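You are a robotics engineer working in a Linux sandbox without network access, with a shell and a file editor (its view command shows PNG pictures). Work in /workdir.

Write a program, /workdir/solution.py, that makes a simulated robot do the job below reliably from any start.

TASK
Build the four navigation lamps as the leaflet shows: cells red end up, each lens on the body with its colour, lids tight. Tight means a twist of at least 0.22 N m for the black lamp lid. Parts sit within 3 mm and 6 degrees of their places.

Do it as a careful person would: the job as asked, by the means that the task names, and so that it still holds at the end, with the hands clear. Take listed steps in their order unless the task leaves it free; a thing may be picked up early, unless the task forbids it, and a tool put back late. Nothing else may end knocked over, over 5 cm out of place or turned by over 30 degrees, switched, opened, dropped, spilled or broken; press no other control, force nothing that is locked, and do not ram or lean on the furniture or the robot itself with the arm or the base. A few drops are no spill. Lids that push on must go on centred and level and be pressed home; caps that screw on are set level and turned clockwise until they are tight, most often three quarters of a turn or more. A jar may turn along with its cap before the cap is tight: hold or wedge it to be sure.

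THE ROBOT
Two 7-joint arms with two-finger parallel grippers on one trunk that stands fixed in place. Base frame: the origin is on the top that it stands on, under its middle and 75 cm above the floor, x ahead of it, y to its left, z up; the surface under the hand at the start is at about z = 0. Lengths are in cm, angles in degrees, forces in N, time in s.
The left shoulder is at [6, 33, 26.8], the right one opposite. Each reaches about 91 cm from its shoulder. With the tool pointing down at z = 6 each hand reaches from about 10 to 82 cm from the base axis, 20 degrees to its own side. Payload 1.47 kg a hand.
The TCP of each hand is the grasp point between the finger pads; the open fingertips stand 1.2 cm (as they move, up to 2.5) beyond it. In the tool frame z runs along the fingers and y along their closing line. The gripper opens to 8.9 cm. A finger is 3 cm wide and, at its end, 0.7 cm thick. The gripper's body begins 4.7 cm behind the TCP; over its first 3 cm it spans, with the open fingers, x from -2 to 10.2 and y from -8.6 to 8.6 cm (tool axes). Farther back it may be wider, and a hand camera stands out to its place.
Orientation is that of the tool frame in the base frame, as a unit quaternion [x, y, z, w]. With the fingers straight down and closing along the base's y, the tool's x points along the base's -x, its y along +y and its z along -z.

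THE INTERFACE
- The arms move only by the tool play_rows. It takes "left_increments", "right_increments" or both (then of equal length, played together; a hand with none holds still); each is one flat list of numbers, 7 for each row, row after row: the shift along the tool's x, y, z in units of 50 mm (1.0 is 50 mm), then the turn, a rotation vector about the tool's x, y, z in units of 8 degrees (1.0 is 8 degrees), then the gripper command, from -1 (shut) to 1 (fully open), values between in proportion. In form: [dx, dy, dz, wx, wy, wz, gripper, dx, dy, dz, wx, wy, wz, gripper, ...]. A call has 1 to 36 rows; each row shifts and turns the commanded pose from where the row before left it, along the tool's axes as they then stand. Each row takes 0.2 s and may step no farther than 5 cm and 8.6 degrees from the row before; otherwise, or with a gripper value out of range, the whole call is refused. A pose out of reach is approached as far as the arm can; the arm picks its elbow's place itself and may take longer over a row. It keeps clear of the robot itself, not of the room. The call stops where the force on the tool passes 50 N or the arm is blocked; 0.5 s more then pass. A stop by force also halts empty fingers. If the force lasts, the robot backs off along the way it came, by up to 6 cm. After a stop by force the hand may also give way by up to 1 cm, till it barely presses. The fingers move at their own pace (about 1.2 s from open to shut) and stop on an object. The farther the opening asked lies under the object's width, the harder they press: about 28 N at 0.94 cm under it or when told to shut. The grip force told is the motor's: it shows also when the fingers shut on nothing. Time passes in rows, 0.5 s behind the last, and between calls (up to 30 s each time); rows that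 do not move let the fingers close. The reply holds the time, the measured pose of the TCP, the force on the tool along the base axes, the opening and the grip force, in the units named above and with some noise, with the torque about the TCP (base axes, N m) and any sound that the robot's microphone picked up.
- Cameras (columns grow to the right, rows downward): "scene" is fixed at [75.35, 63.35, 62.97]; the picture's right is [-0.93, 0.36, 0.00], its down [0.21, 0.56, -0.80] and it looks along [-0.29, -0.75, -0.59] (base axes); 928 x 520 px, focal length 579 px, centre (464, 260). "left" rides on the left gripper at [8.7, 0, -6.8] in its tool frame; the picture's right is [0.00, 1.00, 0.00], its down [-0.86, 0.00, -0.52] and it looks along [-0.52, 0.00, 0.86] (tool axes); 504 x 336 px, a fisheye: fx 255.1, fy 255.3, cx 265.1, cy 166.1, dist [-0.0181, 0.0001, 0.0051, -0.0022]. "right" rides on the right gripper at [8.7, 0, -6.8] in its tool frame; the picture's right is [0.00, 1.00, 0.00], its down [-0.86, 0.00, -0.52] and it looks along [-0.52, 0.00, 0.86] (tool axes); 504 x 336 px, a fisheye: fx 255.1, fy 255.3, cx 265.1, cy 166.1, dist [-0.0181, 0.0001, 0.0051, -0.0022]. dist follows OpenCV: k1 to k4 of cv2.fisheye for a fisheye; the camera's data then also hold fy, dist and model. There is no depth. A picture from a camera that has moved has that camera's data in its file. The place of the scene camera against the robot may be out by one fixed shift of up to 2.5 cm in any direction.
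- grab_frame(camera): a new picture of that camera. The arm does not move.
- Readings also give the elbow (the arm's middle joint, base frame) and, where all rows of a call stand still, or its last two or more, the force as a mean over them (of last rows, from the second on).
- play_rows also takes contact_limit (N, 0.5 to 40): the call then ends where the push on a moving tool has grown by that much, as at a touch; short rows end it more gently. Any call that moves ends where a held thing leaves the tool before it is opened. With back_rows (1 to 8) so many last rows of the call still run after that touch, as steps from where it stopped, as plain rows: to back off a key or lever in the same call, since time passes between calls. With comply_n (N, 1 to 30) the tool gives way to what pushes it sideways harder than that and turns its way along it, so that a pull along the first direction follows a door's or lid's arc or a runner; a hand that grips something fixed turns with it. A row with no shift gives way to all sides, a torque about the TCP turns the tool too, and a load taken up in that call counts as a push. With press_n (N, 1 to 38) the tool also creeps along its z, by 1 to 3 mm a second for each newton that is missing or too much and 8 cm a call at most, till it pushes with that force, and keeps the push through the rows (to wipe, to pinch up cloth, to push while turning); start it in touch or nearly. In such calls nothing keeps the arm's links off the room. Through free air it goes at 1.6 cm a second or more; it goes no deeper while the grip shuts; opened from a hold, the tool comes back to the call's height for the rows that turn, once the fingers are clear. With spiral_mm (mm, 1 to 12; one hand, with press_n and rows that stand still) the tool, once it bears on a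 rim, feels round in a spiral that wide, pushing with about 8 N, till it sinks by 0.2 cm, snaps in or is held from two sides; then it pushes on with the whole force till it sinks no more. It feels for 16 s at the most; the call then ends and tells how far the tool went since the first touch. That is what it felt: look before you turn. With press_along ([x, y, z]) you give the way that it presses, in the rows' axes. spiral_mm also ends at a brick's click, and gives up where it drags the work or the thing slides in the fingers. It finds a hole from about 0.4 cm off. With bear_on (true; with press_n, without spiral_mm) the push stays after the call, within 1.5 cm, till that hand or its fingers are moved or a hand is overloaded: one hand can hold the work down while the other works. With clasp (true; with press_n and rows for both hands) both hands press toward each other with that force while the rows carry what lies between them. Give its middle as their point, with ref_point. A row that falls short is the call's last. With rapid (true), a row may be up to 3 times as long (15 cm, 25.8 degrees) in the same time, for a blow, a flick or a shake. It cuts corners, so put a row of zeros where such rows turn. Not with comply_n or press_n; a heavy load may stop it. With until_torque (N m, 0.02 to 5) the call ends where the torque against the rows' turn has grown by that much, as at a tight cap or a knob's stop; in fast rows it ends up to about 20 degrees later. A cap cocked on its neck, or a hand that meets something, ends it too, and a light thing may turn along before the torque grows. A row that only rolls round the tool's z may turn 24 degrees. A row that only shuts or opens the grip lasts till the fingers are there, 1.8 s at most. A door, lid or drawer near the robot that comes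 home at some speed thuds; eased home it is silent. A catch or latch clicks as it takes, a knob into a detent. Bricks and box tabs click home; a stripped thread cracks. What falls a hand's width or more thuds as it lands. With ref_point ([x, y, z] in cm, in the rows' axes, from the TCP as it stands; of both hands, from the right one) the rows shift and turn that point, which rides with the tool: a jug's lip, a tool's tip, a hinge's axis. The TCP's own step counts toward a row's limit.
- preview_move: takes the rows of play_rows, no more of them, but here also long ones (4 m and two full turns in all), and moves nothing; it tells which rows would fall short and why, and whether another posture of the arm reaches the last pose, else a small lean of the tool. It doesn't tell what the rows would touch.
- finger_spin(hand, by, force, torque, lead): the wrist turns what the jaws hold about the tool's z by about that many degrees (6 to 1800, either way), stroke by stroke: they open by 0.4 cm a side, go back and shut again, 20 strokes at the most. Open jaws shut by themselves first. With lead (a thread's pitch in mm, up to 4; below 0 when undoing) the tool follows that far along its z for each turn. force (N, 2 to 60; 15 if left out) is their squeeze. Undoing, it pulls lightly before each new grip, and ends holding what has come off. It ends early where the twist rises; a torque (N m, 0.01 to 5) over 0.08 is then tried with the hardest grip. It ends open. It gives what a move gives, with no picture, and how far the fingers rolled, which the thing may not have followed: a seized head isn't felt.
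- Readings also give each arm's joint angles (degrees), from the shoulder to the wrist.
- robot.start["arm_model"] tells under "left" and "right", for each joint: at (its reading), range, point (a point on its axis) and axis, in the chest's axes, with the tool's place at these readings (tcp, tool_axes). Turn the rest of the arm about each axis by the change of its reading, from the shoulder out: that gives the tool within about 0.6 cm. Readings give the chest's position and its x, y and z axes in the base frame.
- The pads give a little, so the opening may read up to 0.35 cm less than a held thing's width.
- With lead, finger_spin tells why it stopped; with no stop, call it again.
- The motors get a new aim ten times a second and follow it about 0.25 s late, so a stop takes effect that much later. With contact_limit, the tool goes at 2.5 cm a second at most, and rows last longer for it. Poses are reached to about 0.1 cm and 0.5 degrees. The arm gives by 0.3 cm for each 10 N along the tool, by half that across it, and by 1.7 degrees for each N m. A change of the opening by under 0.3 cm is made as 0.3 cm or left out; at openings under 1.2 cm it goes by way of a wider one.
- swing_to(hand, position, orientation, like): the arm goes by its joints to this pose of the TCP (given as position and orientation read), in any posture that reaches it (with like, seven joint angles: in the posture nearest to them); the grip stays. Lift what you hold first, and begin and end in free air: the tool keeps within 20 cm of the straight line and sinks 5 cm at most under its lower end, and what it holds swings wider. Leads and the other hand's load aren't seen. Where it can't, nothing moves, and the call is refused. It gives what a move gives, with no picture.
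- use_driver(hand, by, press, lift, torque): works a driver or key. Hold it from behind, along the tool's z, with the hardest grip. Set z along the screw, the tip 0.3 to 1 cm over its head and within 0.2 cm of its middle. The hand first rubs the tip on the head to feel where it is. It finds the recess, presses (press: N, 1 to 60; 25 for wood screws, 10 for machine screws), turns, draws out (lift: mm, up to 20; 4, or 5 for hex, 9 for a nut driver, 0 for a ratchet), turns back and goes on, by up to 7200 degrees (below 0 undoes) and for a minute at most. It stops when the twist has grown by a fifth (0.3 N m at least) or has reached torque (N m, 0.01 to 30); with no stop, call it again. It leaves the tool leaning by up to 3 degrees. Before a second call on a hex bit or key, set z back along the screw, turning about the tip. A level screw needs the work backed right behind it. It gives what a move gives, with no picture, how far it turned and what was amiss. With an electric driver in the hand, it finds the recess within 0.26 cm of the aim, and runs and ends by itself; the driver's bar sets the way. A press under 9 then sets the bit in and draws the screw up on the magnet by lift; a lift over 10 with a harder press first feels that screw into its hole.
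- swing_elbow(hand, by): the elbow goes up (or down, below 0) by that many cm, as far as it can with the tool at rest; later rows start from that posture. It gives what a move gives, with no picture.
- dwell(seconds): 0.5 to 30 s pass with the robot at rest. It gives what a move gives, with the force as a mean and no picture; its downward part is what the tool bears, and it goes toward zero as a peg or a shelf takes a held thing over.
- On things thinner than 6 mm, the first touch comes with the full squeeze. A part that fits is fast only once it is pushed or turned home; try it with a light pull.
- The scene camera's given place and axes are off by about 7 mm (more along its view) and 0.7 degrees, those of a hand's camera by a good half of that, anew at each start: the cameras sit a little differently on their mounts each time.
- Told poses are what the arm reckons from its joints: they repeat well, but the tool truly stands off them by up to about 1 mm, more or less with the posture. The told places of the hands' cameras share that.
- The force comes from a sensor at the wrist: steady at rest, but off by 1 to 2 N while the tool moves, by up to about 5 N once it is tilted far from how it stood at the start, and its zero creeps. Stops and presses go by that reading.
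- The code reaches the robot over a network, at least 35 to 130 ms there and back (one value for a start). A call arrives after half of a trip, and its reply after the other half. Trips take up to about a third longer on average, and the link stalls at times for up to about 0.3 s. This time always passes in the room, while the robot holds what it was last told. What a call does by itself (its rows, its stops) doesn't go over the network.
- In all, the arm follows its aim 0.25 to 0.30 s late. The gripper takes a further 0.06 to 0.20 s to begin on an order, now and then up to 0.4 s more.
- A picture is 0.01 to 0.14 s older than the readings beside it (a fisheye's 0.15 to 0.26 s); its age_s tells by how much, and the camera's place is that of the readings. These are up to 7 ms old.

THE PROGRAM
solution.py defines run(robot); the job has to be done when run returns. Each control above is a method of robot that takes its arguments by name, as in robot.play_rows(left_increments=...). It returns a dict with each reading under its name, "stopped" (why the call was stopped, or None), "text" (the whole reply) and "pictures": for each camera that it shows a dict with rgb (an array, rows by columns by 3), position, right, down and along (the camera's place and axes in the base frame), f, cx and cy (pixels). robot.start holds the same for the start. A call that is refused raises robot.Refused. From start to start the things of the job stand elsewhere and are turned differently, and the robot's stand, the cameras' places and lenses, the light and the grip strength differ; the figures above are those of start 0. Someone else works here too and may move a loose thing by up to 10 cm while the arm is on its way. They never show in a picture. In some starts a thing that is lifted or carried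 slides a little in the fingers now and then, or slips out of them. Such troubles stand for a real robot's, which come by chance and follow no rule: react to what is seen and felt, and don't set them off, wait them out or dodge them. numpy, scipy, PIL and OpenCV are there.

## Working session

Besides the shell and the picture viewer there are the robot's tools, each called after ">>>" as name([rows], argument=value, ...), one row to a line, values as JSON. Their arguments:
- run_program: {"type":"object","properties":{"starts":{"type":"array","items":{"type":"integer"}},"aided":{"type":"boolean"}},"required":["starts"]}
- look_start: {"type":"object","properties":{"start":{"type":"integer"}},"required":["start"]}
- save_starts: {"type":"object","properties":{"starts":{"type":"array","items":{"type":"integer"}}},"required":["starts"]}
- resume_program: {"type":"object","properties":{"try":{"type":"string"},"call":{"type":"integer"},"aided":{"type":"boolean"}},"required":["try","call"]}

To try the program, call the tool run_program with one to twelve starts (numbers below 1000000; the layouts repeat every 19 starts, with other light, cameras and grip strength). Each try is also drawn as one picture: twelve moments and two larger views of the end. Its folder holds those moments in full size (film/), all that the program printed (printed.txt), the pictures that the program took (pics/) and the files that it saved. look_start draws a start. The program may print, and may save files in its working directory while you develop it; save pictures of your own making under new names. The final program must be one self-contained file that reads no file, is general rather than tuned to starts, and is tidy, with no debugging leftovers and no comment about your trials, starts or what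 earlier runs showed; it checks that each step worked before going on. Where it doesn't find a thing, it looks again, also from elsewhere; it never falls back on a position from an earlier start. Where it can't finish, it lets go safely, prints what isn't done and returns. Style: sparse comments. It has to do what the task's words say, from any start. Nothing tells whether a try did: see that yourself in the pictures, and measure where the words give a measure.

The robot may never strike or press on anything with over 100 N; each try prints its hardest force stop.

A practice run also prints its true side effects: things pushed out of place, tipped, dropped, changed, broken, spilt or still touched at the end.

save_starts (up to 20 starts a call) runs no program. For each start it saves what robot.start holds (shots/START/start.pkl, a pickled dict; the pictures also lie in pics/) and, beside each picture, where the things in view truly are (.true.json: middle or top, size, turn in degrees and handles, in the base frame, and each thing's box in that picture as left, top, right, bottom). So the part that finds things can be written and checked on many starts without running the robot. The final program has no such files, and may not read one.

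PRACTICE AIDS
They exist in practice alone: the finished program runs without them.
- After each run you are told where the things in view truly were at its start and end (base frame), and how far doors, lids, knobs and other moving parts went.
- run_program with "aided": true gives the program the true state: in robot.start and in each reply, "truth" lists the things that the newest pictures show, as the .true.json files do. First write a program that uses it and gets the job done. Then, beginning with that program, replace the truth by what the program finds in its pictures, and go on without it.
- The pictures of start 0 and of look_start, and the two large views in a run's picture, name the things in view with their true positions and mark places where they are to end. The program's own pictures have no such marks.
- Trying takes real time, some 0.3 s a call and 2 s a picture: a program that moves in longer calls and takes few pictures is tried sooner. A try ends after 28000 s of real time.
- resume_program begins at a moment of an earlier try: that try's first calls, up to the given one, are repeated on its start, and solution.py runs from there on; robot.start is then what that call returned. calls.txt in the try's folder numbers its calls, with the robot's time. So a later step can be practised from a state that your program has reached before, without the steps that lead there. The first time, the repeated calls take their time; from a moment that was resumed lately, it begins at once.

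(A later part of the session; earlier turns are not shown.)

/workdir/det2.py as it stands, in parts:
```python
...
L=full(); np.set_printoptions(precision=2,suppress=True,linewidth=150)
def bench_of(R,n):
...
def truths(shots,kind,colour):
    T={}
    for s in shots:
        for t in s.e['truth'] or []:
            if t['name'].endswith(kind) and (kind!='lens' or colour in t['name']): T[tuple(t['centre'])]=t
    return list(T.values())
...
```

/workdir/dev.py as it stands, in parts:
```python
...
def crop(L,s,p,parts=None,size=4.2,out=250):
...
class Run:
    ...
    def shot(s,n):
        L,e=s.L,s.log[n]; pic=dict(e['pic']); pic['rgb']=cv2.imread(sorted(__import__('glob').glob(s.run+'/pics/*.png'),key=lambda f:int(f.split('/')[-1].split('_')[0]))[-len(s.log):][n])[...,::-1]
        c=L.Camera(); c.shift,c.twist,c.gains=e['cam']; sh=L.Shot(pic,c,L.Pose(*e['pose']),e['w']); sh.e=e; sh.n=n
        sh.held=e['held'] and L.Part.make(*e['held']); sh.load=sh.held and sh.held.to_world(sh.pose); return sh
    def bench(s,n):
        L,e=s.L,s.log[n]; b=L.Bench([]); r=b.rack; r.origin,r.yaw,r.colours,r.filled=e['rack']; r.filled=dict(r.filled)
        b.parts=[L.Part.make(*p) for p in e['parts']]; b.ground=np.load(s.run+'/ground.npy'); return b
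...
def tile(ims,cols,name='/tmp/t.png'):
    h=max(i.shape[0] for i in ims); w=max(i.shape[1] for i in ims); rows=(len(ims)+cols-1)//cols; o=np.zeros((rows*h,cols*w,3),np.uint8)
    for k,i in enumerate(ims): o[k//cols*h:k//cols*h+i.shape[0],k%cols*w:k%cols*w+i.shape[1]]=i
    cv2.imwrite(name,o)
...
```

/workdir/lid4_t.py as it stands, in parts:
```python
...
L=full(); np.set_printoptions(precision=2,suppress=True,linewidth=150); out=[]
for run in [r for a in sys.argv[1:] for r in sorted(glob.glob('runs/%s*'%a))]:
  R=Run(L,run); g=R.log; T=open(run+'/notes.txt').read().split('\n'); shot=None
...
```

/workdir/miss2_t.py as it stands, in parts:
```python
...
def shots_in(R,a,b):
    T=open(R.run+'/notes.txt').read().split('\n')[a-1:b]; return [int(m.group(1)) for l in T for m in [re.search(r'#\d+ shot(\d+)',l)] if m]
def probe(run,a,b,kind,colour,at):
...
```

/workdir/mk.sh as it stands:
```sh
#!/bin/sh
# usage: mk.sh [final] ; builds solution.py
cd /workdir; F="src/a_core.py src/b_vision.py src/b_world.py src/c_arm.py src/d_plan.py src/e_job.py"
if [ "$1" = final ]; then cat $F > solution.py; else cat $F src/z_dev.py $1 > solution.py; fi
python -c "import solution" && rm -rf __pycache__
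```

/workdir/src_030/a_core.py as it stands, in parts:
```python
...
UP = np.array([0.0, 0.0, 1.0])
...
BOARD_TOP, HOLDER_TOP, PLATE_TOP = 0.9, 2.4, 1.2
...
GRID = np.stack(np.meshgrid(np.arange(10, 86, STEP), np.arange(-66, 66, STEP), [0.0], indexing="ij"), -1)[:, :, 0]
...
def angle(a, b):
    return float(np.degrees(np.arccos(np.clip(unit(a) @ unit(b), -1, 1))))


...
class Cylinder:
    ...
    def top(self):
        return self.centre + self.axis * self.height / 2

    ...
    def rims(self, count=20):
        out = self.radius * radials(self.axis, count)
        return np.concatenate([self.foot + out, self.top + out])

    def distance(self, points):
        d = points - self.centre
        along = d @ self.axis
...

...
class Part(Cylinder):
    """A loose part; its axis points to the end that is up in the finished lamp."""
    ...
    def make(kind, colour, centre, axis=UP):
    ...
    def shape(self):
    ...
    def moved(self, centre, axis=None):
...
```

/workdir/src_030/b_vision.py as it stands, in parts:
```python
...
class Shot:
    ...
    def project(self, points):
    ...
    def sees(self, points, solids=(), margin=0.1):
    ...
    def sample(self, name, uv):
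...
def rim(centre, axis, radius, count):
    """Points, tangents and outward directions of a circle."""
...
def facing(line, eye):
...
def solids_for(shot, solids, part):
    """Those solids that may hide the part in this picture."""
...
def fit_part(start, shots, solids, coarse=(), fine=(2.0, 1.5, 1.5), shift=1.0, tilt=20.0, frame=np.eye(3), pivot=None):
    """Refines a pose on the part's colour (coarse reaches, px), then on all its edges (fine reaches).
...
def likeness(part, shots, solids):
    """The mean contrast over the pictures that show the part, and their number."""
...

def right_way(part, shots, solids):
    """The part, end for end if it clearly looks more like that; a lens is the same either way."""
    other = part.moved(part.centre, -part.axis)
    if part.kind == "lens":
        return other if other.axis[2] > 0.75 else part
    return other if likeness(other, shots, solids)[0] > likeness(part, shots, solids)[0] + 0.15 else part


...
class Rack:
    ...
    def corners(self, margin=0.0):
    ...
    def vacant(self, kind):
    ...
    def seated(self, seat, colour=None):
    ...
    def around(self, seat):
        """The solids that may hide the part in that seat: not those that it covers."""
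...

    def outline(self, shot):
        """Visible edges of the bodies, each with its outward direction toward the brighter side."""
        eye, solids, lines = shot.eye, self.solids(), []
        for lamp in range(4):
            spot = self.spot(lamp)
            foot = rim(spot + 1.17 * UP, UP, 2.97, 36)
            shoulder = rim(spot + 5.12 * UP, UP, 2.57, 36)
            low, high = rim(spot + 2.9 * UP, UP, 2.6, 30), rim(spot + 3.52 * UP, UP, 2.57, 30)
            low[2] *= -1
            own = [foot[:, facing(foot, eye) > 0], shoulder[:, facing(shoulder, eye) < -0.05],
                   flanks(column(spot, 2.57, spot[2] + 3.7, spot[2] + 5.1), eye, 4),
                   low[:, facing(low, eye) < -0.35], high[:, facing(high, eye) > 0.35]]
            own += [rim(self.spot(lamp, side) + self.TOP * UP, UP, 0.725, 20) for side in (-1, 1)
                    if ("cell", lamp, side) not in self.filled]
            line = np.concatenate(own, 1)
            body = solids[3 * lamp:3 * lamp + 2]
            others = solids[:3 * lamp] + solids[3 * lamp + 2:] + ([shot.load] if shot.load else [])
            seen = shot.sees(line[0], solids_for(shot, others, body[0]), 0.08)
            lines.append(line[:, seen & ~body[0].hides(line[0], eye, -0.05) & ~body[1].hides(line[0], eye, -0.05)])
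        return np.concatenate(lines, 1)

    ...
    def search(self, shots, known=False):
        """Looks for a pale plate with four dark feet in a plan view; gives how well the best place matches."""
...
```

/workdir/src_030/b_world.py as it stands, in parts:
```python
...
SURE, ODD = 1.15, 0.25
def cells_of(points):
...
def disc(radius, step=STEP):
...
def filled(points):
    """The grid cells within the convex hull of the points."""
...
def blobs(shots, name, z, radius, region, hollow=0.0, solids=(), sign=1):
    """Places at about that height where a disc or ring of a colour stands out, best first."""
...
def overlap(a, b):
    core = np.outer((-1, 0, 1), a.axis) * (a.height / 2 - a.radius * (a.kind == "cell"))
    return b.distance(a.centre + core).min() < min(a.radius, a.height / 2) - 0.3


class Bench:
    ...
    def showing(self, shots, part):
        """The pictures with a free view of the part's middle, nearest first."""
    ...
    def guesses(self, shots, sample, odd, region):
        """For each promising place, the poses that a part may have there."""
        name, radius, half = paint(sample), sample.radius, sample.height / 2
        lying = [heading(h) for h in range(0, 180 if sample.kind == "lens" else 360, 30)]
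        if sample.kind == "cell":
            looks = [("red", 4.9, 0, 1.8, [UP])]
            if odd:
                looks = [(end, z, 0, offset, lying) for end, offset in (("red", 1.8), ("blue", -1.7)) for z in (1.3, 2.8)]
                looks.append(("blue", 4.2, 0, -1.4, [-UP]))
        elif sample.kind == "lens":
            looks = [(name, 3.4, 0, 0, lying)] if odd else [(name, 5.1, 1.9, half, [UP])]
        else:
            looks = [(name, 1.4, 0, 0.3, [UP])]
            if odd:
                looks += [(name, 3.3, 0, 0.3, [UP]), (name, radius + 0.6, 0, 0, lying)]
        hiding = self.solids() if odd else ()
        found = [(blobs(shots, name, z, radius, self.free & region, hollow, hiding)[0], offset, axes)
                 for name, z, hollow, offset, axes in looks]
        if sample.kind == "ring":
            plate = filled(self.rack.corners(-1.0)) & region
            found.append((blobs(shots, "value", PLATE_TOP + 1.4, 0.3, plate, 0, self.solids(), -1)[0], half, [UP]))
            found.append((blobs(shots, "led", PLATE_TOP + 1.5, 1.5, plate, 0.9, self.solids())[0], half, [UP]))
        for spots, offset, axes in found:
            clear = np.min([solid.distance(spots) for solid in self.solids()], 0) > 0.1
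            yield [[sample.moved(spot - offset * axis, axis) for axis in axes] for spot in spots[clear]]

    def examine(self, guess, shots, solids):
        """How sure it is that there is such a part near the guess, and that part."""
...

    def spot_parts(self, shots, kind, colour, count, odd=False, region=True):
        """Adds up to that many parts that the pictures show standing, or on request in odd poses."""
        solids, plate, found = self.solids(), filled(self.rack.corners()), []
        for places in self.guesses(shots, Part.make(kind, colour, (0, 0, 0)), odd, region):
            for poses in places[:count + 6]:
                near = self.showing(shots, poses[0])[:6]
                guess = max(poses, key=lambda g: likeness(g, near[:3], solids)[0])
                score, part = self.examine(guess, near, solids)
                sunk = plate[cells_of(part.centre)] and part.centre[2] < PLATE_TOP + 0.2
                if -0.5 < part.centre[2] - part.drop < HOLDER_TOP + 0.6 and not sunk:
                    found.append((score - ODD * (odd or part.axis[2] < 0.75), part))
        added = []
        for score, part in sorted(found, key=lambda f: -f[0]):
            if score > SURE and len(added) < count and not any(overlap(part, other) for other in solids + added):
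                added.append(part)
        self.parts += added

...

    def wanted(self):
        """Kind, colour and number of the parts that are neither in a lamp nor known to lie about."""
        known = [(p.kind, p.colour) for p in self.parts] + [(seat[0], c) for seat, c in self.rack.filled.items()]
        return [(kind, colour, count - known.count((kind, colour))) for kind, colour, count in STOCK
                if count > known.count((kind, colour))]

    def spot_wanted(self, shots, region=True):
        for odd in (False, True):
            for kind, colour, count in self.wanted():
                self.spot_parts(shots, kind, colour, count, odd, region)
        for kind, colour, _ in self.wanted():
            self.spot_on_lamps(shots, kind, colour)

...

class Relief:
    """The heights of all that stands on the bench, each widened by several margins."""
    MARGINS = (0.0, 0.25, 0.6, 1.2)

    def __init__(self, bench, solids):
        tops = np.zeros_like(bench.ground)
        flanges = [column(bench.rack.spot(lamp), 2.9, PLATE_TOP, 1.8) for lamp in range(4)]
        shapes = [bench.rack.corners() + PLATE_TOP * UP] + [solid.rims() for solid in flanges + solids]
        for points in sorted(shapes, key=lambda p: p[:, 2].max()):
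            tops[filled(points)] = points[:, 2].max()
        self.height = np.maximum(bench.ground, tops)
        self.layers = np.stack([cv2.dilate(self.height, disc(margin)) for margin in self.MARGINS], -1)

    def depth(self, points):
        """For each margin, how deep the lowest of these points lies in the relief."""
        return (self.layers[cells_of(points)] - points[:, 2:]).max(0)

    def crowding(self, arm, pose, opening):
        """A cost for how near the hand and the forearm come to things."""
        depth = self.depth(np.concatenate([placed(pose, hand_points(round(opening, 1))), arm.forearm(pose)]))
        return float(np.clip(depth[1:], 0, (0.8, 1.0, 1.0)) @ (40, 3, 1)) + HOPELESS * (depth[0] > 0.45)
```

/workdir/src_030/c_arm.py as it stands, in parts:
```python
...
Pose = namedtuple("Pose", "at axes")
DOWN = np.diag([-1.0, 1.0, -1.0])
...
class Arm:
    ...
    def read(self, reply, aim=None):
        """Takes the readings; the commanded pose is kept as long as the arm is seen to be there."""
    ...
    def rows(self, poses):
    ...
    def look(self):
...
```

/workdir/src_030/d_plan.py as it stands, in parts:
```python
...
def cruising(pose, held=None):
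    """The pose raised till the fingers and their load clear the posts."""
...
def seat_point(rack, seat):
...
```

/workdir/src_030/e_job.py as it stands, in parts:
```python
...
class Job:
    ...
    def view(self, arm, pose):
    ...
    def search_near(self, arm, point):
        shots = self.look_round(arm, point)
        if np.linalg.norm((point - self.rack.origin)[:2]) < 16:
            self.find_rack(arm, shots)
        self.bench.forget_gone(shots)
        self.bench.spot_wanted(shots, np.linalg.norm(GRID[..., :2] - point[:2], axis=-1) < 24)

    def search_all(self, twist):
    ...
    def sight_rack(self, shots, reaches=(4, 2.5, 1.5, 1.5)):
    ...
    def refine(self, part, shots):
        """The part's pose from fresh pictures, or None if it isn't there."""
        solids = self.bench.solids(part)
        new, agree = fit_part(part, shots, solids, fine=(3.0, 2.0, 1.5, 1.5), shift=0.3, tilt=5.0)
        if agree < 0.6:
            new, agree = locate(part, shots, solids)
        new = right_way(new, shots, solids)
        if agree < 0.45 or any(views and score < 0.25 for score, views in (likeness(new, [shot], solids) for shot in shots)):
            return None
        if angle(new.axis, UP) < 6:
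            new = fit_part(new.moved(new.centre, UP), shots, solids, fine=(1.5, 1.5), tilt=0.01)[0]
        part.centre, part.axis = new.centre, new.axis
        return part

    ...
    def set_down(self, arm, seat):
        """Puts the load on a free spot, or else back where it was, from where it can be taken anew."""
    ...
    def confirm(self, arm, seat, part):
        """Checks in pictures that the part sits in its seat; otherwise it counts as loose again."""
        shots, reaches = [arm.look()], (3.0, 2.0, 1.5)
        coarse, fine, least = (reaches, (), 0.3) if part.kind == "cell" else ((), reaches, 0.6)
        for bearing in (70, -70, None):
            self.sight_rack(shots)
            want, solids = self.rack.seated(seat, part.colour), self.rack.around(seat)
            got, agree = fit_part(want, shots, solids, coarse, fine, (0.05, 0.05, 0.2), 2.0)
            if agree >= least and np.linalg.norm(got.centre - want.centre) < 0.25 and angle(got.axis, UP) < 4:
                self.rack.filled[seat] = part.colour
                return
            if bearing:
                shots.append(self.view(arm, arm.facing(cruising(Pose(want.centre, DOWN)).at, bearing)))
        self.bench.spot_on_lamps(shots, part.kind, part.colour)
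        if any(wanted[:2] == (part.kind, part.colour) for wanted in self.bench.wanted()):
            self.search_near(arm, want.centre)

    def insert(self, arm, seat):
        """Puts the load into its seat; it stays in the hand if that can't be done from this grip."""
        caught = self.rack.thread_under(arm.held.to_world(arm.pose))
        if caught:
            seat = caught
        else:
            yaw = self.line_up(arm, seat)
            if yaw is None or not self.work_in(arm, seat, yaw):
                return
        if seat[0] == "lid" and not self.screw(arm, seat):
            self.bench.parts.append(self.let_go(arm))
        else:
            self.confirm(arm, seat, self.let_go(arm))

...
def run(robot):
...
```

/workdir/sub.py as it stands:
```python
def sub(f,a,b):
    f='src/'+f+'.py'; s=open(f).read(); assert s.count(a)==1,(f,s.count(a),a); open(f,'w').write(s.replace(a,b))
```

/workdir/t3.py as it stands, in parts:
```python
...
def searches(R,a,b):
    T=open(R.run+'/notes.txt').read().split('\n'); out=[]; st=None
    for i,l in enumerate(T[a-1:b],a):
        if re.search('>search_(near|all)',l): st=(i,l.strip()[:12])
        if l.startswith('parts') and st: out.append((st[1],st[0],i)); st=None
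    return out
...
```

```bash
cd /workdir && cat > ed1.py <<'E'
from sub import sub
sub('b_vision','''def right_way(part, shots, solids):''','''def absent(part, shots, solids):
    """Whether the pictures show the part's place with neither its colour nor its edges there."""
    score, views = likeness(part, shots, solids)
    return views > 0 and score < 0.3 and fit_part(part, shots, solids, fine=(2.0,), shift=0.05, tilt=0.5)[1] < 0.5


def right_way(part, shots, solids):''')
sub('b_vision','''    def outline(self, shot):
        """Visible edges''','''    def shows(self, seat, colour, shots):
        """Whether the pictures show a part of that colour sitting properly in the seat."""
        want, solids = self.seated(seat, colour), self.around(seat)
        if want.kind == "cell":
            face = rim(want.top, UP, 0.46, 16)[0]
            red = np.concatenate([(shot.sample("cell", shot.project(face)) - shot.sample("blue", shot.project(face)))
                                  [shot.sees(face, solids_for(shot, solids, want))] for shot in shots])
            return len(red) >= 8 and red.mean() > 0.7
        got, agree = fit_part(want, shots, solids, (), (3.0, 2.0, 1.5), (0.05, 0.05, 0.2), 2.0)
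        return agree >= 0.6 and np.linalg.norm(got.centre - want.centre) < 0.25 and angle(got.axis, UP) < 4

    def outline(self, shot):
        """Visible edges''')
sub('b_world','''    core = np.outer((-1, 0, 1), a.axis) * (a.height / 2 - a.radius * (a.kind == "cell"))
    return b.distance(a.centre + core).min() < min(a.radius, a.height / 2) - 0.3
''','''    core = replace(a, radius=a.radius - 0.45, height=a.height - 0.9)
    return b.distance(np.vstack([core.rims(12), core.centre])).min() < 0
''')
sub('b_world','''            looks = [(name, 3.4, 0, 0, lying)] if odd else [(name, 5.1, 1.9, half, [UP])]
''','''            looks = [(name, 3.4, 0, 0, lying), (name, 9.8, 1.9, half, [UP])] if odd else [(name, 5.1, 1.9, half, [UP])]
''')
sub('b_world','''        hiding = self.solids() if odd else ()
        found = [(blobs(shots, name, z, radius, self.free & region, hollow, hiding)[0], offset, axes)
                 for name, z, hollow, offset, axes in looks]
        if sample.kind == "ring":
            plate = filled(self.rack.corners(-1.0)) & region
            found.append((blobs(shots, "value", PLATE_TOP + 1.4, 0.3, plate, 0, self.solids(), -1)[0], half, [UP]))
            found.append((blobs(shots, "led", PLATE_TOP + 1.5, 1.5, plate, 0.9, self.solids())[0], half, [UP]))
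''','''        hiding = self.solids() if odd else ()
        free = region & (cv2.dilate(self.free.astype(np.uint8), disc(3.0 * odd)) > 0)
        found = [(blobs(shots, name, z, radius, free, hollow, hiding)[0], offset, axes)
                 for name, z, hollow, offset, axes in looks]
        if sample.kind == "ring" and odd:
            plate = region & filled(self.rack.corners(2.5))
            found.append((blobs(shots, "value", PLATE_TOP + 1.4, 0.3, plate, 0, hiding, -1)[0], half, [UP]))
            found.append((blobs(shots, "led", PLATE_TOP + 1.2, 1.5, plate, 0.9, hiding)[0], half, [UP]))
''')
s=open('src/b_world.py').read()
a=s.index('    def spot_parts('); b=s.index('    def wanted(')
s=s[:a]+'''    def sight_loose(self, shots, kind, colour, count, odd, region):
        """Scored sightings of such parts standing about, or on request in odd poses."""
        solids, plate = self.solids(), filled(self.rack.corners())
        for places in self.guesses(shots, Part.make(kind, colour, (0, 0, 0)), odd, region):
            for poses in places[:count + 6]:
                near = self.showing(shots, poses[0])[:6]
                guess = max(poses, key=lambda g: likeness(g, near[:3], solids)[0])
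                score, part = self.examine(guess, near, solids)
                low = PLATE_TOP + 0.2 - part.drop if plate[cells_of(part.centre)] else -0.5
                high = 6.0 if odd and kind == "lens" else HOLDER_TOP + 0.6
                if low < part.centre[2] - part.drop < high and not any(overlap(part, other) for other in solids):
                    yield score - ODD * (odd or part.axis[2] < 0.75), part

    def sight_on_lamps(self, shots, kind, colour):
        """The same for parts that have landed on a lamp or stuck on their way in; one that has fallen home counts as fitted."""
        for seat in self.rack.vacant(kind):
            home, solids = self.rack.seated(seat, colour), self.rack.around(seat) + self.parts
            near = [s for s in shots if np.linalg.norm(s.eye - home.centre) < 30 and s.sees(home.top[None])[0]]
            if len(near) < 2:
                continue
            if kind == "cell" and self.rack.shows(seat, colour, near):
                self.rack.filled[seat] = colour
                continue
            rises = np.arange(0, home.shape.entry - home.shape.seat + 0.5, 0.8)
            guess = max((home.moved(home.centre + rise * UP) for rise in rises), key=lambda g: likeness(g, near, solids)[0])
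            score, part = self.examine(guess, near, solids)
            if not any(overlap(part, self.rack.seated(other)) for other in self.rack.filled if other[0] == kind):
                yield score - ODD, part

    def believe(self, sightings, least):
        for score, part in sorted(sightings, key=lambda sighting: -sighting[0]):
            if score > least and self.lacks(part) and not any(overlap(part, other) for other in self.parts):
                self.parts.append(part)

'''+s[b:]
a=s.index('    def spot_wanted('); b=s.index('class Relief')
s=s[:a]+'''    def lacks(self, part):
        return any(wanted[:2] == (part.kind, part.colour) for wanted in self.wanted())

    def spot_wanted(self, shots, region=True, least=SURE):
        """Adds the wanted parts that the pictures show, trying the likelier poses first."""
        sightings = []
        for odd in (False, True):
            for kind, colour, count in self.wanted():
                sightings += self.sight_loose(shots, kind, colour, count, odd, region)
                if odd:
                    sightings += self.sight_on_lamps(shots, kind, colour)
                self.believe(sightings, SURE)
        self.believe(sightings, least)

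    def forget_gone(self, shots):
        """Drops the parts that the pictures show not to be where they were; gives them."""
        gone = []
        for part in self.parts:
            near = [s for s in self.showing(shots, part) if np.linalg.norm(s.eye - part.centre) < 34]
            if absent(part, near, self.solids(part)):
                gone.append(part)
        self.parts = [part for part in self.parts if part not in gone]
        return gone


'''+s[b:]
open('src/b_world.py','w').write(s)
sub('e_job','''        if agree < 0.45 or any(views and score < 0.25 for score, views in (likeness(new, [shot], solids) for shot in shots)):''','''        if agree < 0.45 or any(absent(new, [shot], solids) for shot in shots):''')
sub('e_job','''        self.bench.forget_gone(shots)
        self.bench.spot_wanted(shots)
''','''        self.bench.forget_gone(shots)
        self.bench.spot_wanted(shots, least=SURE - 1.5 * ODD)
''')
s=open('src/e_job.py').read()
a=s.index('        shots, reaches = [arm.look()], (3.0, 2.0, 1.5)'); b=s.index('    def insert(')
s=s[:a]+'''        shots, spot = [arm.look()], self.rack.seated(seat, part.colour).centre
        for bearing in (70, -70, None):
            self.sight_rack(shots)
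            if self.rack.shows(seat, part.colour, shots):
                self.rack.filled[seat] = part.colour
                return
            if bearing:
                shots.append(self.view(arm, arm.facing(cruising(Pose(spot, DOWN)).at, bearing)))
        self.bench.believe(list(self.bench.sight_on_lamps(shots, part.kind, part.colour)), SURE)
        if self.bench.lacks(part):
            self.search_near(arm, spot)

'''+s[b:]
open('src/e_job.py','w').write(s)
E
python ed1.py && ./mk.sh && cat det4.py
```

```text
# replay of search_near detections with the present code, against truth
from det2 import *
import time
def one(run):
    R=Run(L,run); g=R.log; table,free,sv=bench_of(R,0); rows=[]
    ns=[n for n in range(len(g)) if g[n]['tag']=='search_near'][::3][:4]
    for n in ns:
        shots=[R.shot(n+k) for k in range(3)]; b=R.bench(n+2); b.table,b.free=table,free; b.forget_gone(shots)
        W=b.wanted(); k=len(b.parts); sc={}; ex=b.examine
        def examine(*a):
            r=ex(*a); sc[id(r[1])]=r; return r
        b.examine=examine; t0=time.process_time()
        b.spot_wanted(shots,np.linalg.norm(L.GRID[...,:2]-shots[1].pose[0][:2],axis=-1)<26); t0=time.process_time()-t0; o=[]
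        for p in b.parts[k:]:
            t=min(truths(shots,p.kind,p.colour),key=lambda t:np.linalg.norm(t['centre']-p.centre),default=None)
            ok=t is not None and np.linalg.norm(t['centre']-p.centre)<0.7 and (abs(t['tilt']-L.angle(p.axis,L.UP))<12 or p.kind=='lens')
            o.append('%s %s %.2f t%.0f'%('ok' if ok else 'WRONG %s %s'%(np.round(p.centre,0),t and (t['centre'],t['tilt'])),p.kind,sc[id(p)][0],L.angle(p.axis,L.UP)))
        rows.append('%s:%d %.0fs '%(run[5:],n,t0)+' | '.join(o)+(' MISSING %s'%b.wanted() if b.wanted() else ''))
    return rows
if __name__=='__main__':
    for r in Pool(8).map(one,[r for a in sys.argv[1:] for r in sorted(glob.glob('runs/%s_*'%a))]): 
        if r: print('\n'.join(r))
```

```bash
cd /workdir && python - <<'E'
from sub import sub
sub('b_world','''        if sample.kind == "ring" and odd:
            plate = region & filled(self.rack.corners(2.5))
            found.append((blobs(shots, "value", PLATE_TOP + 1.4, 0.3, plate, 0, hiding, -1)[0], half, [UP]))
            found.append((blobs(shots, "led", PLATE_TOP + 1.2, 1.5, plate, 0.9, hiding)[0], half, [UP]))
''','''        if sample.kind == "ring" and not odd:
            plate = region & filled(self.rack.corners(2.5))
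            found.append((blobs(shots, "value", PLATE_TOP + 1.4, 0.3, plate, 0, self.solids(), -1)[0], half, [UP]))
            found.append((blobs(shots, "led", PLATE_TOP + 1.3, 1.5, plate, 0.9, self.solids())[0], half, [UP]))
''')
E
sed -n 1,30p det2.py
```

```text
import sys,glob; from dev import *
from multiprocessing import Pool
L=full(); np.set_printoptions(precision=2,suppress=True,linewidth=150)
def bench_of(R,n):
    g=R.log; sh=[]
    cams={}
    for k in range(len(g)):
        if g[k]['tag']!='survey': break
        cams[g[k]['side']]=g[k]['cam']
    last={e['side']:e['cam'] for e in g[:k+3]}
    for e in g[k:]: last[e['side']]=e['cam']
    for i in range(k):
        s=R.shot(i); s.camera.shift,s.camera.twist,s.camera.gains=last[g[i]['side']]; sh.append(s)
    b=R.bench(k); b.bases=[np.array([6,33,0]),np.array([6,-33,0])]; gr=b.ground.copy(); b.map_ground(sh); b.ground=gr
    return b.table,b.free,sh
def truths(shots,kind,colour):
    T={}
    for s in shots:
        for t in s.e['truth'] or []:
            if t['name'].endswith(kind) and (kind!='lens' or colour in t['name']): T[tuple(t['centre'])]=t
    return list(T.values())
def cands(b,shots,kind,colour,count,region=True):
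    solids=b.solids(); out=[]
    for odd in (False,True):
      for places in b.guesses(shots,L.Part.make(kind,colour,(0,0,0)),odd,region):
        for rank,poses in enumerate(places[:count+6]):
            near=b.showing(shots,poses[0])[:6]
            guess=max(poses,key=lambda g:L.likeness(g,near[:3],solids)[0])
            part,agree=L.locate(guess,near,solids); score,views=L.likeness(part,near,solids)
            if views>=1 and -0.5<part.centre[2]-part.drop<3: out.append((part,score,agree,views,odd,rank))
```

```bash
cd /workdir && cat > det5.py <<'E'
# replay of searches after drops: old code against new code, with truth
from det2 import *
import time,re,types
def oldlib(d):
    m=types.ModuleType('O'); sys.modules['O']=m
    exec(compile(''.join(open(d+'/'+f+'.py').read() for f in ('a_core','b_vision','b_world','c_arm','d_plan','e_job')),'old','exec'),m.__dict__); return m
def searches(run):
    T=open(run+'/notes.txt').read().split('\n'); out=[]; st=None; drop=-9
    for i,l in enumerate(T):
        if 'DROPPED' in l: drop=i
        m=re.search('>search_(near|all) \((.*)',l)
        if m: st=(i,m.group(1),m.group(2),i-drop<4)
        if l.startswith('parts') and st:
            ns=[int(m.group(1)) for l in T[st[0]:i] for m in [re.search(r'#\d+ shot(\d+)',l)] if m]
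            if st[3] or (st[1]=='all' and st[2][0]=='0'): out.append((st[0]+1,st[1],ns,np.array(eval(st[2][st[2].index('['):-1])) if st[1]=='near' else None))
            st=None
    return out
def one(run):
    R=Run(L,run); table,free,sv=bench_of(R,0); rows=[]
    for line,how,ns,at in searches(run):
        shots=[R.shot(n) for n in ns]; b=R.bench(ns[-1]); b.table,b.free=table,free; b.forget_gone(shots)
        W=b.wanted(); k=len(b.parts); sc={}; ex=b.examine; F=set(b.rack.filled)
        def examine(*a):
            r=ex(*a); sc[id(r[1])]=r; return r
        b.examine=examine; t0=time.process_time()
        if how=='near': b.spot_wanted(shots,np.linalg.norm(L.GRID[...,:2]-at[:2],axis=-1)<24)
        else: b.spot_wanted(shots,least=L.SURE-1.5*L.ODD)
        t0=time.process_time()-t0; o=[]
        for p in b.parts[k:]:
            t=min(truths(shots,p.kind,p.colour),key=lambda t:np.linalg.norm(t['centre']-p.centre),default=None)
            ok=t is not None and np.linalg.norm(t['centre']-p.centre)<0.7 and (abs(t['tilt']-L.angle(p.axis,L.UP))<12 or p.kind=='lens')
            o.append('%s %s %.2f t%.0f'%('ok' if ok else 'WRONG %s %s'%(np.round(p.centre,1),t and (t['centre'],t['tilt'])),p.kind,sc[id(p)][0],L.angle(p.axis,L.UP)))
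        miss=[]
        for kind,col,c in b.wanted():
            known=b.parts+[b.rack.seated(s) for s in b.rack.filled]
            miss.append((kind,col,[(t['centre'],t['tilt']) for t in truths(shots,kind,col) if all(np.linalg.norm(t['centre']-p.centre)>1 for p in known if p.kind==kind)]))
        rows.append('%s:%d %s %.0fs '%(run[5:],line,how,t0)+' | '.join(o)+(' SEATED %s'%(set(b.rack.filled)-F) if set(b.rack.filled)-F else '')+(' MISSING %s'%miss if miss else ''))
    return rows
if __name__=='__main__':
    for r in Pool(2).imap(one,[r for a in sys.argv[1:] for r in sorted(glob.glob('runs/%s*'%a))]): 
        if r: print('\n'.join(r),flush=True)
E
(time python det5.py 030_ > v/det5_a.txt) 2>&1 | grep real; wc -l v/det5_a.txt; grep -c " ok " v/det5_a.txt; grep "WRONG\|SEATED\|MISSING.*\[(\[" v/det5_a.txt | cut -c1-230
```

```text
real	2m18.755s
174 v/det5_a.txt
111
030_start20:289 near 1s  MISSING [('cell', 'blue', [([86.1, -8.1, -74.3], 90)])]
030_start20:533 near 1s ok cell 1.93 t91 MISSING [('cell', 'blue', [([86.1, -8.1, -74.3], 90)])]
030_start20:610 all 4s  MISSING [('cell', 'blue', [([86.1, -8.1, -74.3], 90)])]
030_start20:1839 near 0s WRONG [56.1 20.   3.3] None lens 1.81 t0
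030_start20:2053 near 0s WRONG [58.7  0.7  2.4] None lid 1.68 t176
030_start20:2150 near 0s WRONG [53.4 33.8  1.6] None lid 2.01 t4
030_start20:2270 near 0s WRONG [62.5 22.1  1.7] None lid 2.01 t5
030_start200:97 near 1s  SEATED {('cell', 2, 1)}
030_start200:4223 near 0s WRONG [47.6 32.   1.5] None lid 2.04 t3
030_start200:4313 near 0s WRONG [60.  27.4  1.5] None lid 2.02 t2
030_start200:4411 near 0s WRONG [54.3  7.7  2.4] None lid 1.91 t178
030_start200:4594 near 2s WRONG [50.4 13.5 10.7] None lid 2.05 t1
030_start206:1142 near 1s WRONG [55.7 -7.2  7.5] None lens 1.71 t0
030_start206:1382 near 0s WRONG [55.4  3.1  1.5] None lid 2.04 t2
030_start206:1476 near 0s WRONG [52.2  0.   1.6] None lid 1.86 t6
030_start212:3407 near 0s WRONG [46.9 16.2  3.1] None lens 1.83 t1
030_start212:3627 near 0s WRONG [55.9 -1.3  1.7] None lid 1.93 t4
030_start212:3716 near 0s WRONG [37.8 33.8  1.4] None lid 2.09 t2
030_start212:3817 near 0s WRONG [46.2 -1.6  2.2] None lid 2.01 t178
030_start214:1452 near 0s WRONG [59.9 34.7  1.5] None lid 2.01 t1
030_start214:1542 near 0s WRONG [51.3 43.6  1.5] None lid 2.04 t2
030_start214:1635 near 0s WRONG [50.4 19.4  1.6] None lid 1.84 t160
030_start23:947 near 5s  MISSING [('ring', 'white', [([41.9, -32.4, 1.6], 0)])]
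030_start23:1413 all 10s WRONG [64.9 -6.5  1.4] ([60.9, -8.8, 7.7], 0) ring 1.13 t169
030_start23:1572 near 0s WRONG [54.7 13.1  3.2] None lens 1.74 t1
030_start23:1788 near 0s WRONG [70.4 14.7  1.2] None lid 1.99 t180
030_start23:1883 near 0s WRONG [60.5 15.2  1.6] None lid 2.09 t3
030_start23:1978 near 2s WRONG [51.  -8.4 10.9] None lid 1.90 t1
030_start23:2124 near 0s WRONG [53.1 18.2  1.6] None lid 2.07 t2
030_start26:628 near 1s  SEATED {('cell', 1, -1)}
030_start26:638 all 4s  MISSING [('cell', 'blue', [([51.7, -14.4, 4.5], 0)])]
030_start26:1053 all 8s WRONG [ 32.4 -26.9   1.3] ([51.8, -1.3, 7.7], 0) ring 1.17 t175
030_start26:1318 near 0s WRONG [51.3 10.8  3.1] None lens 1.75 t0
030_start26:1534 near 0s WRONG [55.8  6.1  1.6] None lid 1.93 t5
030_start26:1664 near 0s WRONG [58.6  7.3  1.4] None lid 1.91 t1
030_start26:2033 all 5s WRONG [49.9 15.8  3.5] None lid 1.23 t90
030_start27:1303 near 1s  MISSING [('lens', 'red', [([57.4, 3.4, 9.8], 56)])]
030_start27:1313 all 2s WRONG [56.3  4.3  7.7] ([57.4, 3.4, 9.8], 56) lens 1.07 t11
030_start27:1593 near 1s  MISSING [('lens', 'white', [([44.5, -15.1, 2.6], 90)])]
030_start27:1601 all 2s WRONG [32.3  0.9  3.2] ([44.5, -15.1, 2.6], 90) lens 0.80 t26
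030_start30:106 near 0s WRONG [41.8 27.1  4.3] ([67.7, 11.2, 0.7], 90) cell 1.29 t40
030_start30:726 near 1s  MISSING [('cell', 'blue', [([69.7, 19.4, -74.3], 90)])]
030_start30:912 all 4s  MISSING [('cell', 'blue', [([69.7, 19.4, -74.3], 90)])]
030_start30:1145 near 4s  MISSING [('ring', 'white', [([31.2, -4.8, 0.7], 0)])]
030_start30:1202 all 11s WRONG [ 27.6 -17.    1.1] ([31.2, -4.8, 0.7], 0) ring 1.14 t173
030_start30:1384 near 0s WRONG [51.2 17.3  3.3] None lens 1.72 t1
030_start30:1565 near 0s WRONG [55.7 16.8  1.9] None lid 1.69 t30
030_start30:1665 near 2s WRONG [55.1  8.2 10.8] None lid 1.95 t1
030_start30:1740 near 0s WRONG [53.1  2.2  2.4] None lid 2.00 t179
030_start32:1534 near 0s WRONG [40.9 27.1  1.7] None lid 2.09 t2
030_start32:1621 near 2s WRONG [46.5 -9.6 10.8] None lid 2.10 t1
030_start32:1706 near 0s WRONG [48.4 26.4  1.6] None lid 2.08 t2
030_start32:1816 all 1s WRONG [49.9 29.   1.6] None lid 2.02 t1
030_start35:1061 near 0s  MISSING [('lens', 'red', [([49.6, 3.2, 3.5], 90)])]
030_start35:1071 all 2s WRONG [46.2  7.   3.3] None lens 1.52 t0 | ok lens 1.65 t89
030_start35:1313 all 2s WRONG [46.1  7.1  3.2] None lens 0.99 t0
030_start36:339 near 2s  MISSING [('cell', 'blue', [([102.5, -10.6, -74.3], 90)])]
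030_start36:438 near 1s ok cell 1.96 t92 MISSING [('cell', 'blue', [([102.5, -10.6, -74.3], 90)])]
030_start36:574 all 4s  MISSING [('cell', 'blue', [([102.5, -10.6, -74.3], 90), ([97.7, -26.4, -74.3], 90)])]
030_start36:665 all 4s  MISSING [('cell', 'blue', [([102.5, -10.6, -74.3], 90), ([97.7, -26.4, -74.3], 90)])]
030_start36:2223 near 0s WRONG [62.1 10.   1.6] None lid 2.04 t3
030_start36:2315 near 0s WRONG [61.   8.8  1.6] None lid 1.94 t3
```

```bash
cd /workdir && cat > t1.py <<'E'
from det5 import *
R=Run(L,'030_start30'); table,free,sv=bench_of(R,0); b=R.bench(200)
g=b.ground; im=cv2.applyColorMap((np.clip(g,0,10)*25).astype(np.uint8),cv2.COLORMAP_JET); im[~table]//=3
i,j=L.cells_of(np.array([31.2,-4.8,0])); cv2.circle(im,(int(j),int(i)),7,(255,255,255),1); print(g[i,j],free[i,j])
pv=np.nanmedian(np.array([[np.where(s.sees(L.GRID.reshape(-1,3)).reshape(L.GRID.shape[:2]),s.sample('rgb',s.project(L.GRID))[...,c],np.nan) for c in (2,1,0)] for s in [R.shot(n) for n in range(202,216)]]),0)
pv=np.nan_to_num(np.moveaxis(pv,0,-1)).astype(np.uint8)
sc=cv2.resize(cv2.imread('runs/030_start30/pics/000_scene.png') if glob.glob('runs/030_start30/pics/000_scene.png') else cv2.imread(sorted(glob.glob('runs/030_start30/film/*'))[-1]),(528,304))
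cv2.imwrite('v/a.png',np.vstack([np.hstack([im,np.ascontiguousarray(pv)]),np.hstack([sc,cv2.resize(R.img(201),(528,304))])]))
E
python t1.py 2>&1 | grep -v Warn | head; grep "030_start23:\(947\|1[0-4]..\) \|030_start27:1[12]\|030_start36:1[89]\|030_start35:1[0-6]" v/det5_a.txt | cut -c1-200
```

```text
  m=re.search('>search_(near|all) \((.*)',l)
  pv=np.nanmedian(np.array([[np.where(s.sees(L.GRID.reshape(-1,3)).reshape(L.GRID.shape[:2]),s.sample('rgb',s.project(L.GRID))[...,c],np.nan) for c in (2,1,0)] for s in [R.shot(n) for n in range(202,216)]]),0)
0.0 True
030_start23:947 near 5s  MISSING [('ring', 'white', [([41.9, -32.4, 1.6], 0)])]
030_start23:1019 near 1s ok ring 1.89 t1 | ok ring 1.80 t1
030_start23:1094 near 1s ok ring 1.85 t179
030_start23:1413 all 10s WRONG [64.9 -6.5  1.4] ([60.9, -8.8, 7.7], 0) ring 1.13 t169
030_start27:1189 all 4s ok ring 1.86 t28
030_start35:149 near 1s ok cell 1.95 t91
030_start35:1061 near 0s  MISSING [('lens', 'red', [([49.6, 3.2, 3.5], 90)])]
030_start35:1071 all 2s WRONG [46.2  7.   3.3] None lens 1.52 t0 | ok lens 1.65 t89
030_start35:1186 near 1s ok lens 1.83 t1
030_start35:1196 all 2s ok lens 1.50 t0
030_start35:1313 all 2s WRONG [46.1  7.1  3.2] None lens 0.99 t0
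030_start35:1437 near 1s ok lens 1.60 t91
030_start35:1511 all 3s ok lens 1.47 t90
030_start36:1890 near 1s ok lens 1.55 t90
030_start36:1900 all 2s ok lens 1.55 t90
```

View /workdir/v/a.png

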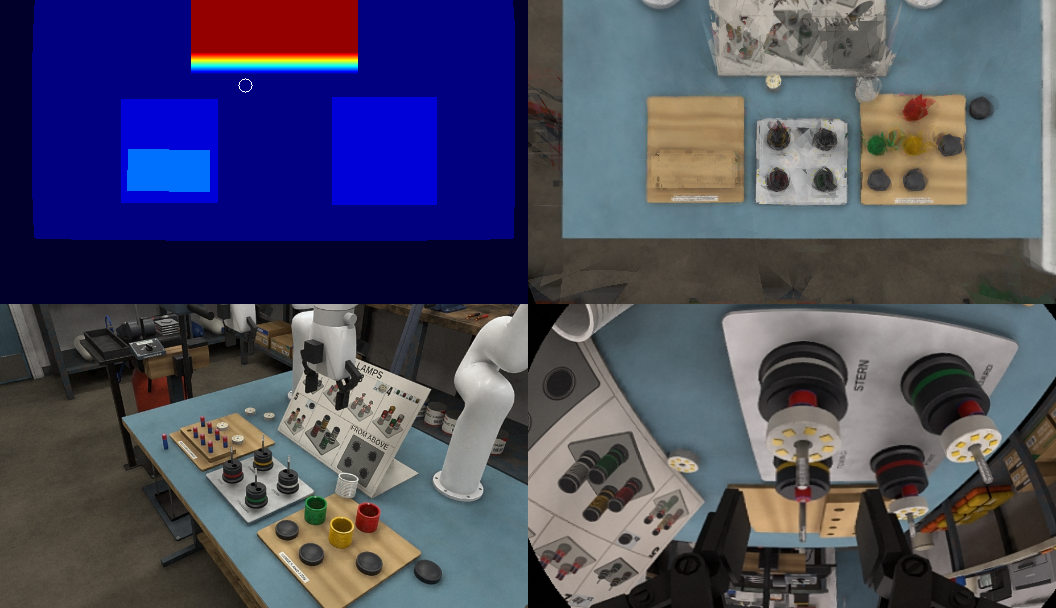

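```bash
cd /workdir && python - <<'E'
from sub import sub
sub('b_world','places[:count + 6]','places[:count + (20 if odd else 6)]')
E
sed -i "s/m=re.search('>search_(near|all) \\\\((.\*)',l)/m=re.search(r'>search_(near|all) \\\\((.*)',l)/" det5.py; (time python det5.py 030_start23 030_start30 030_start26 030_start27 > v/det5_b.txt) 2>&1 | grep real; grep " all \|MISSING" v/det5_b.txt | cut -c1-200
```

```text
real	1m29.985s
030_start23:947 near 9s  MISSING [('ring', 'white', [([41.9, -32.4, 1.6], 0)])]
030_start23:1413 all 17s ok ring 1.44 t90
030_start30:726 near 1s  MISSING [('cell', 'blue', [([69.7, 19.4, -74.3], 90)])]
030_start30:912 all 5s  MISSING [('cell', 'blue', [([69.7, 19.4, -74.3], 90)])]
030_start30:1202 all 17s ok ring 1.61 t1
030_start26:638 all 4s  MISSING [('cell', 'blue', [([51.7, -14.4, 4.5], 0)])]
030_start26:1053 all 15s WRONG [ 32.4 -26.9   1.3] ([51.8, -1.3, 7.7], 0) ring 1.17 t175
030_start26:1764 near 3s  MISSING [('lid', 'black', [])]
030_start26:2033 all 8s WRONG [ 35.8 -69.    2.3] None lid 1.27 t77
030_start27:1189 all 4s ok ring 1.86 t28
030_start27:1303 near 1s  MISSING [('lens', 'red', [([57.4, 3.4, 9.8], 56)])]
030_start27:1313 all 2s WRONG [56.3  4.3  7.7] ([57.4, 3.4, 9.8], 56) lens 1.07 t11
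030_start27:1593 near 2s  MISSING [('lens', 'white', [([44.5, -15.1, 2.6], 90)])]
030_start27:1601 all 4s WRONG [10.  58.1  3.1] ([44.5, -15.1, 2.6], 90) lens 1.09 t47
```

```bash
cd /workdir && python - <<'E'
from sub import sub
sub('b_world','''        free = region & (cv2.dilate(self.free.astype(np.uint8), disc(3.0 * odd)) > 0)
''','''        free = region & self.table & (cv2.dilate(self.free.astype(np.uint8), disc(3.0 * odd)) > 0)
''')
E
cat > t1.py <<'E'
from det5 import *
def dbg(run,line,kind,col,at,r=4):
    run='runs/'+run; R=Run(L,run); table,free,sv=bench_of(R,0); at=np.array(at)
    ns=[s for s in searches(run) if s[0]==line][0][2]; shots=[R.shot(n) for n in ns]; b=R.bench(ns[-1]); b.table,b.free=table,free
    ex=b.examine; ims=[]
    def examine(g,sh,so):
        s,p=ex(g,sh,so)
        if np.linalg.norm(g.centre-at)<r:
            print('  guess',g.centre,g.axis,len(sh),'->',p.centre,p.axis,'%.2f'%s,'%.2f %d'%L.likeness(p,sh,so)); ims.extend([crop(L,q,p,[p],7,200) for q in (sh*3)[:3]])
        return s,p
    b.examine=examine
    for odd in (False,True): list(b.sight_loose(shots,kind,col,1,odd,True))
    return ims
if __name__=='__main__':
    ims=dbg('030_start27',1593,'lens','white',(44.5,-15.1,2.6))+dbg('030_start27',1601,'lens','white',(44.5,-15.1,2.6))+dbg('030_start26',2033,'lid','black',(50.2,15.8,3.5))
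    tile(ims[:30],6,'v/a.png')
E
python t1.py
```

```text
  guess [ 44.5 -13.5   2.8] [0. 0. 1.] 3 -> [ 44.45 -14.63   2.25] [-0.03  0.36  0.93] 0.89 0.53 3
  guess [ 44.5 -14.    3.4] [1. 0. 0.] 3 -> [ 44.48 -15.02   2.58] [1.   0.   0.01] 1.80 0.86 3
  guess [ 44.5 -16.    3.4] [0. 1. 0.] 3 -> [ 44.38 -15.81   3.59] [ 0.05  1.   -0.01] 0.97 0.59 3
  guess [ 44.5 -14.5   2.8] [0. 0. 1.] 6 -> [ 44.3  -15.14   2.23] [0.04 0.24 0.97] 1.04 0.64 6
  guess [ 44.  -15.    3.4] [0. 1. 0.] 6 -> [ 44.18 -14.89   3.4 ] [-0.01  1.   -0.01] 0.81 0.44 6
  guess [49.5 16.5  1.1] [0. 0. 1.] 6 -> [50.04 16.3   2.31] [ 0.4  -0.56  0.72] 0.70 0.38 6
  guess [49.5 16.5  1.1] [0. 0. 1.] 6 -> [50.04 16.3   2.31] [ 0.4  -0.56  0.72] 0.70 0.38 6
  guess [50. 16.  3.] [0. 0. 1.] 6 -> [49.05 16.35  3.54] [-0.4   0.24  0.88] 0.79 0.45 6
  guess [50.  16.   3.3] [ 0.87 -0.5   0.  ] 6 -> [49.91 15.82  3.47] [ 0.86 -0.51 -0.  ] 1.23 0.44 6
```

View /workdir/v/a.png

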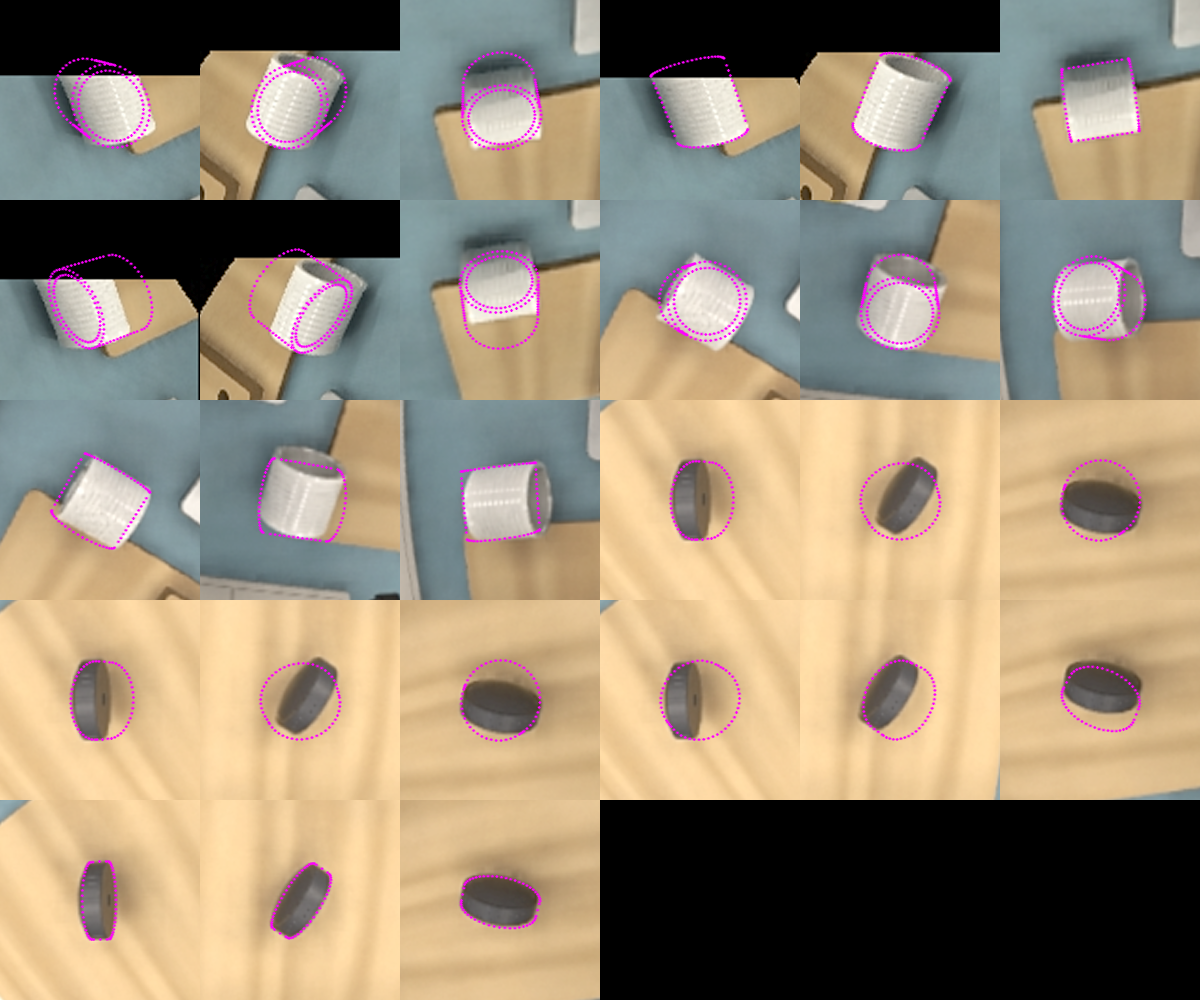

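```bash
cd /workdir && python - <<'E'
from sub import sub
sub('b_world','''            looks = [(name, 3.4, 0, 0, lying), (name, 9.8, 1.9, half, [UP])] if odd else [(name, 5.1, 1.9, half, [UP])]
''','''            looks = [(name, 9.8 if odd else 5.1, 1.9, half, [UP])] + [(name, z, 0, 0, lying) for z in (2.6, 3.6) if odd]
''')
sub('b_world','''                low = PLATE_TOP + 0.2 - part.drop if plate[cells_of(part.centre)] else -0.5
                high = 6.0 if odd and kind == "lens" else HOLDER_TOP + 0.6
                if low < part.centre[2] - part.drop < high and not any(overlap(part, other) for other in solids):
''','''                cell = cells_of(part.centre)
                low = PLATE_TOP + 0.2 - part.drop if plate[cell] else -0.5
                high = 6.0 if odd and kind == "lens" else HOLDER_TOP + 0.6
                rests = self.table[cell] and low < part.centre[2] - part.drop < high
                if rests and not any(overlap(part, other) for other in solids):
''')
sub('b_world','''        """The same for parts that have landed on a lamp or stuck on their way in; one that has fallen home counts as fitted."""''',
'''        """The same for parts that have landed on a lamp; a cell that has fallen into a well counts as fitted."""''')
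sub('e_job','"ring": 1.6, "lens"','"ring": 1.0, "lens"')
sub('e_job','''                    self.set_down(grasp.arm, seat)
            elif searches < 2:''','''                    self.set_down(grasp.arm, seat)
                    if self.bench.wanted():
                        self.search_near(grasp.arm, seat_point(self.rack, seat))
            elif searches < 3:''')
sub('e_job','self.search_all(20 * searches)','self.search_all((0, 20, -15)[searches])')
E
./mk.sh && (time python det5.py 030_ 023_ 022_ > v/det5_a.txt) 2>&1 | grep real; wc -l v/det5_a.txt; grep -v "None lid 1.[6-9]\|None lid 2\|None lens 1.[5-9]\|-74.3" v/det5_a.txt | grep "WRONG\|SEATED\|MISSING" | cut -c1-200
```

```text
real	3m44.689s
214 v/det5_a.txt
030_start200:97 near 1s  SEATED {('cell', 2, 1)}
030_start23:947 near 9s  MISSING [('ring', 'white', [([41.9, -32.4, 1.6], 0)])]
030_start26:628 near 1s  SEATED {('cell', 1, -1)}
030_start26:638 all 4s  MISSING [('cell', 'blue', [([51.7, -14.4, 4.5], 0)])]
030_start26:1053 all 17s WRONG [ 32.4 -26.9   1.3] ([51.8, -1.3, 7.7], 0) ring 1.17 t175
030_start26:1764 near 3s  MISSING [('lid', 'black', [])]
030_start26:2033 all 9s WRONG [ 35.8 -69.    2.3] None lid 1.27 t77
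030_start27:1303 near 1s  MISSING [('lens', 'red', [([57.4, 3.4, 9.8], 56)])]
030_start27:1313 all 3s WRONG [56.3  4.3  7.7] ([57.4, 3.4, 9.8], 56) lens 1.07 t11
030_start30:106 near 0s WRONG [41.8 27.1  4.3] ([67.7, 11.2, 0.7], 90) cell 1.29 t40
030_start35:1061 near 1s  MISSING [('lens', 'red', [([49.6, 3.2, 3.5], 90)])]
030_start35:1313 all 2s WRONG [46.1  7.1  3.2] None lens 0.99 t0
023_start23:608 near 2s WRONG [ 36.3 -14.1   1.8] ([36.3, -14.1, 1.8], 122) ring 1.56 t152
```

```bash
cd /workdir && python - <<'E'
from sub import sub
sub('b_world','''        self.ground[:] = 0
''','''        self.table[[0, -1]] = self.table[:, [0, -1]] = False
        self.ground[:] = 0
''')
sub('b_world','(odd or part.axis[2] < 0.75)','(odd or part.axis[2] < 0.9)')
E
./mk.sh
```

```text
(no output)
```

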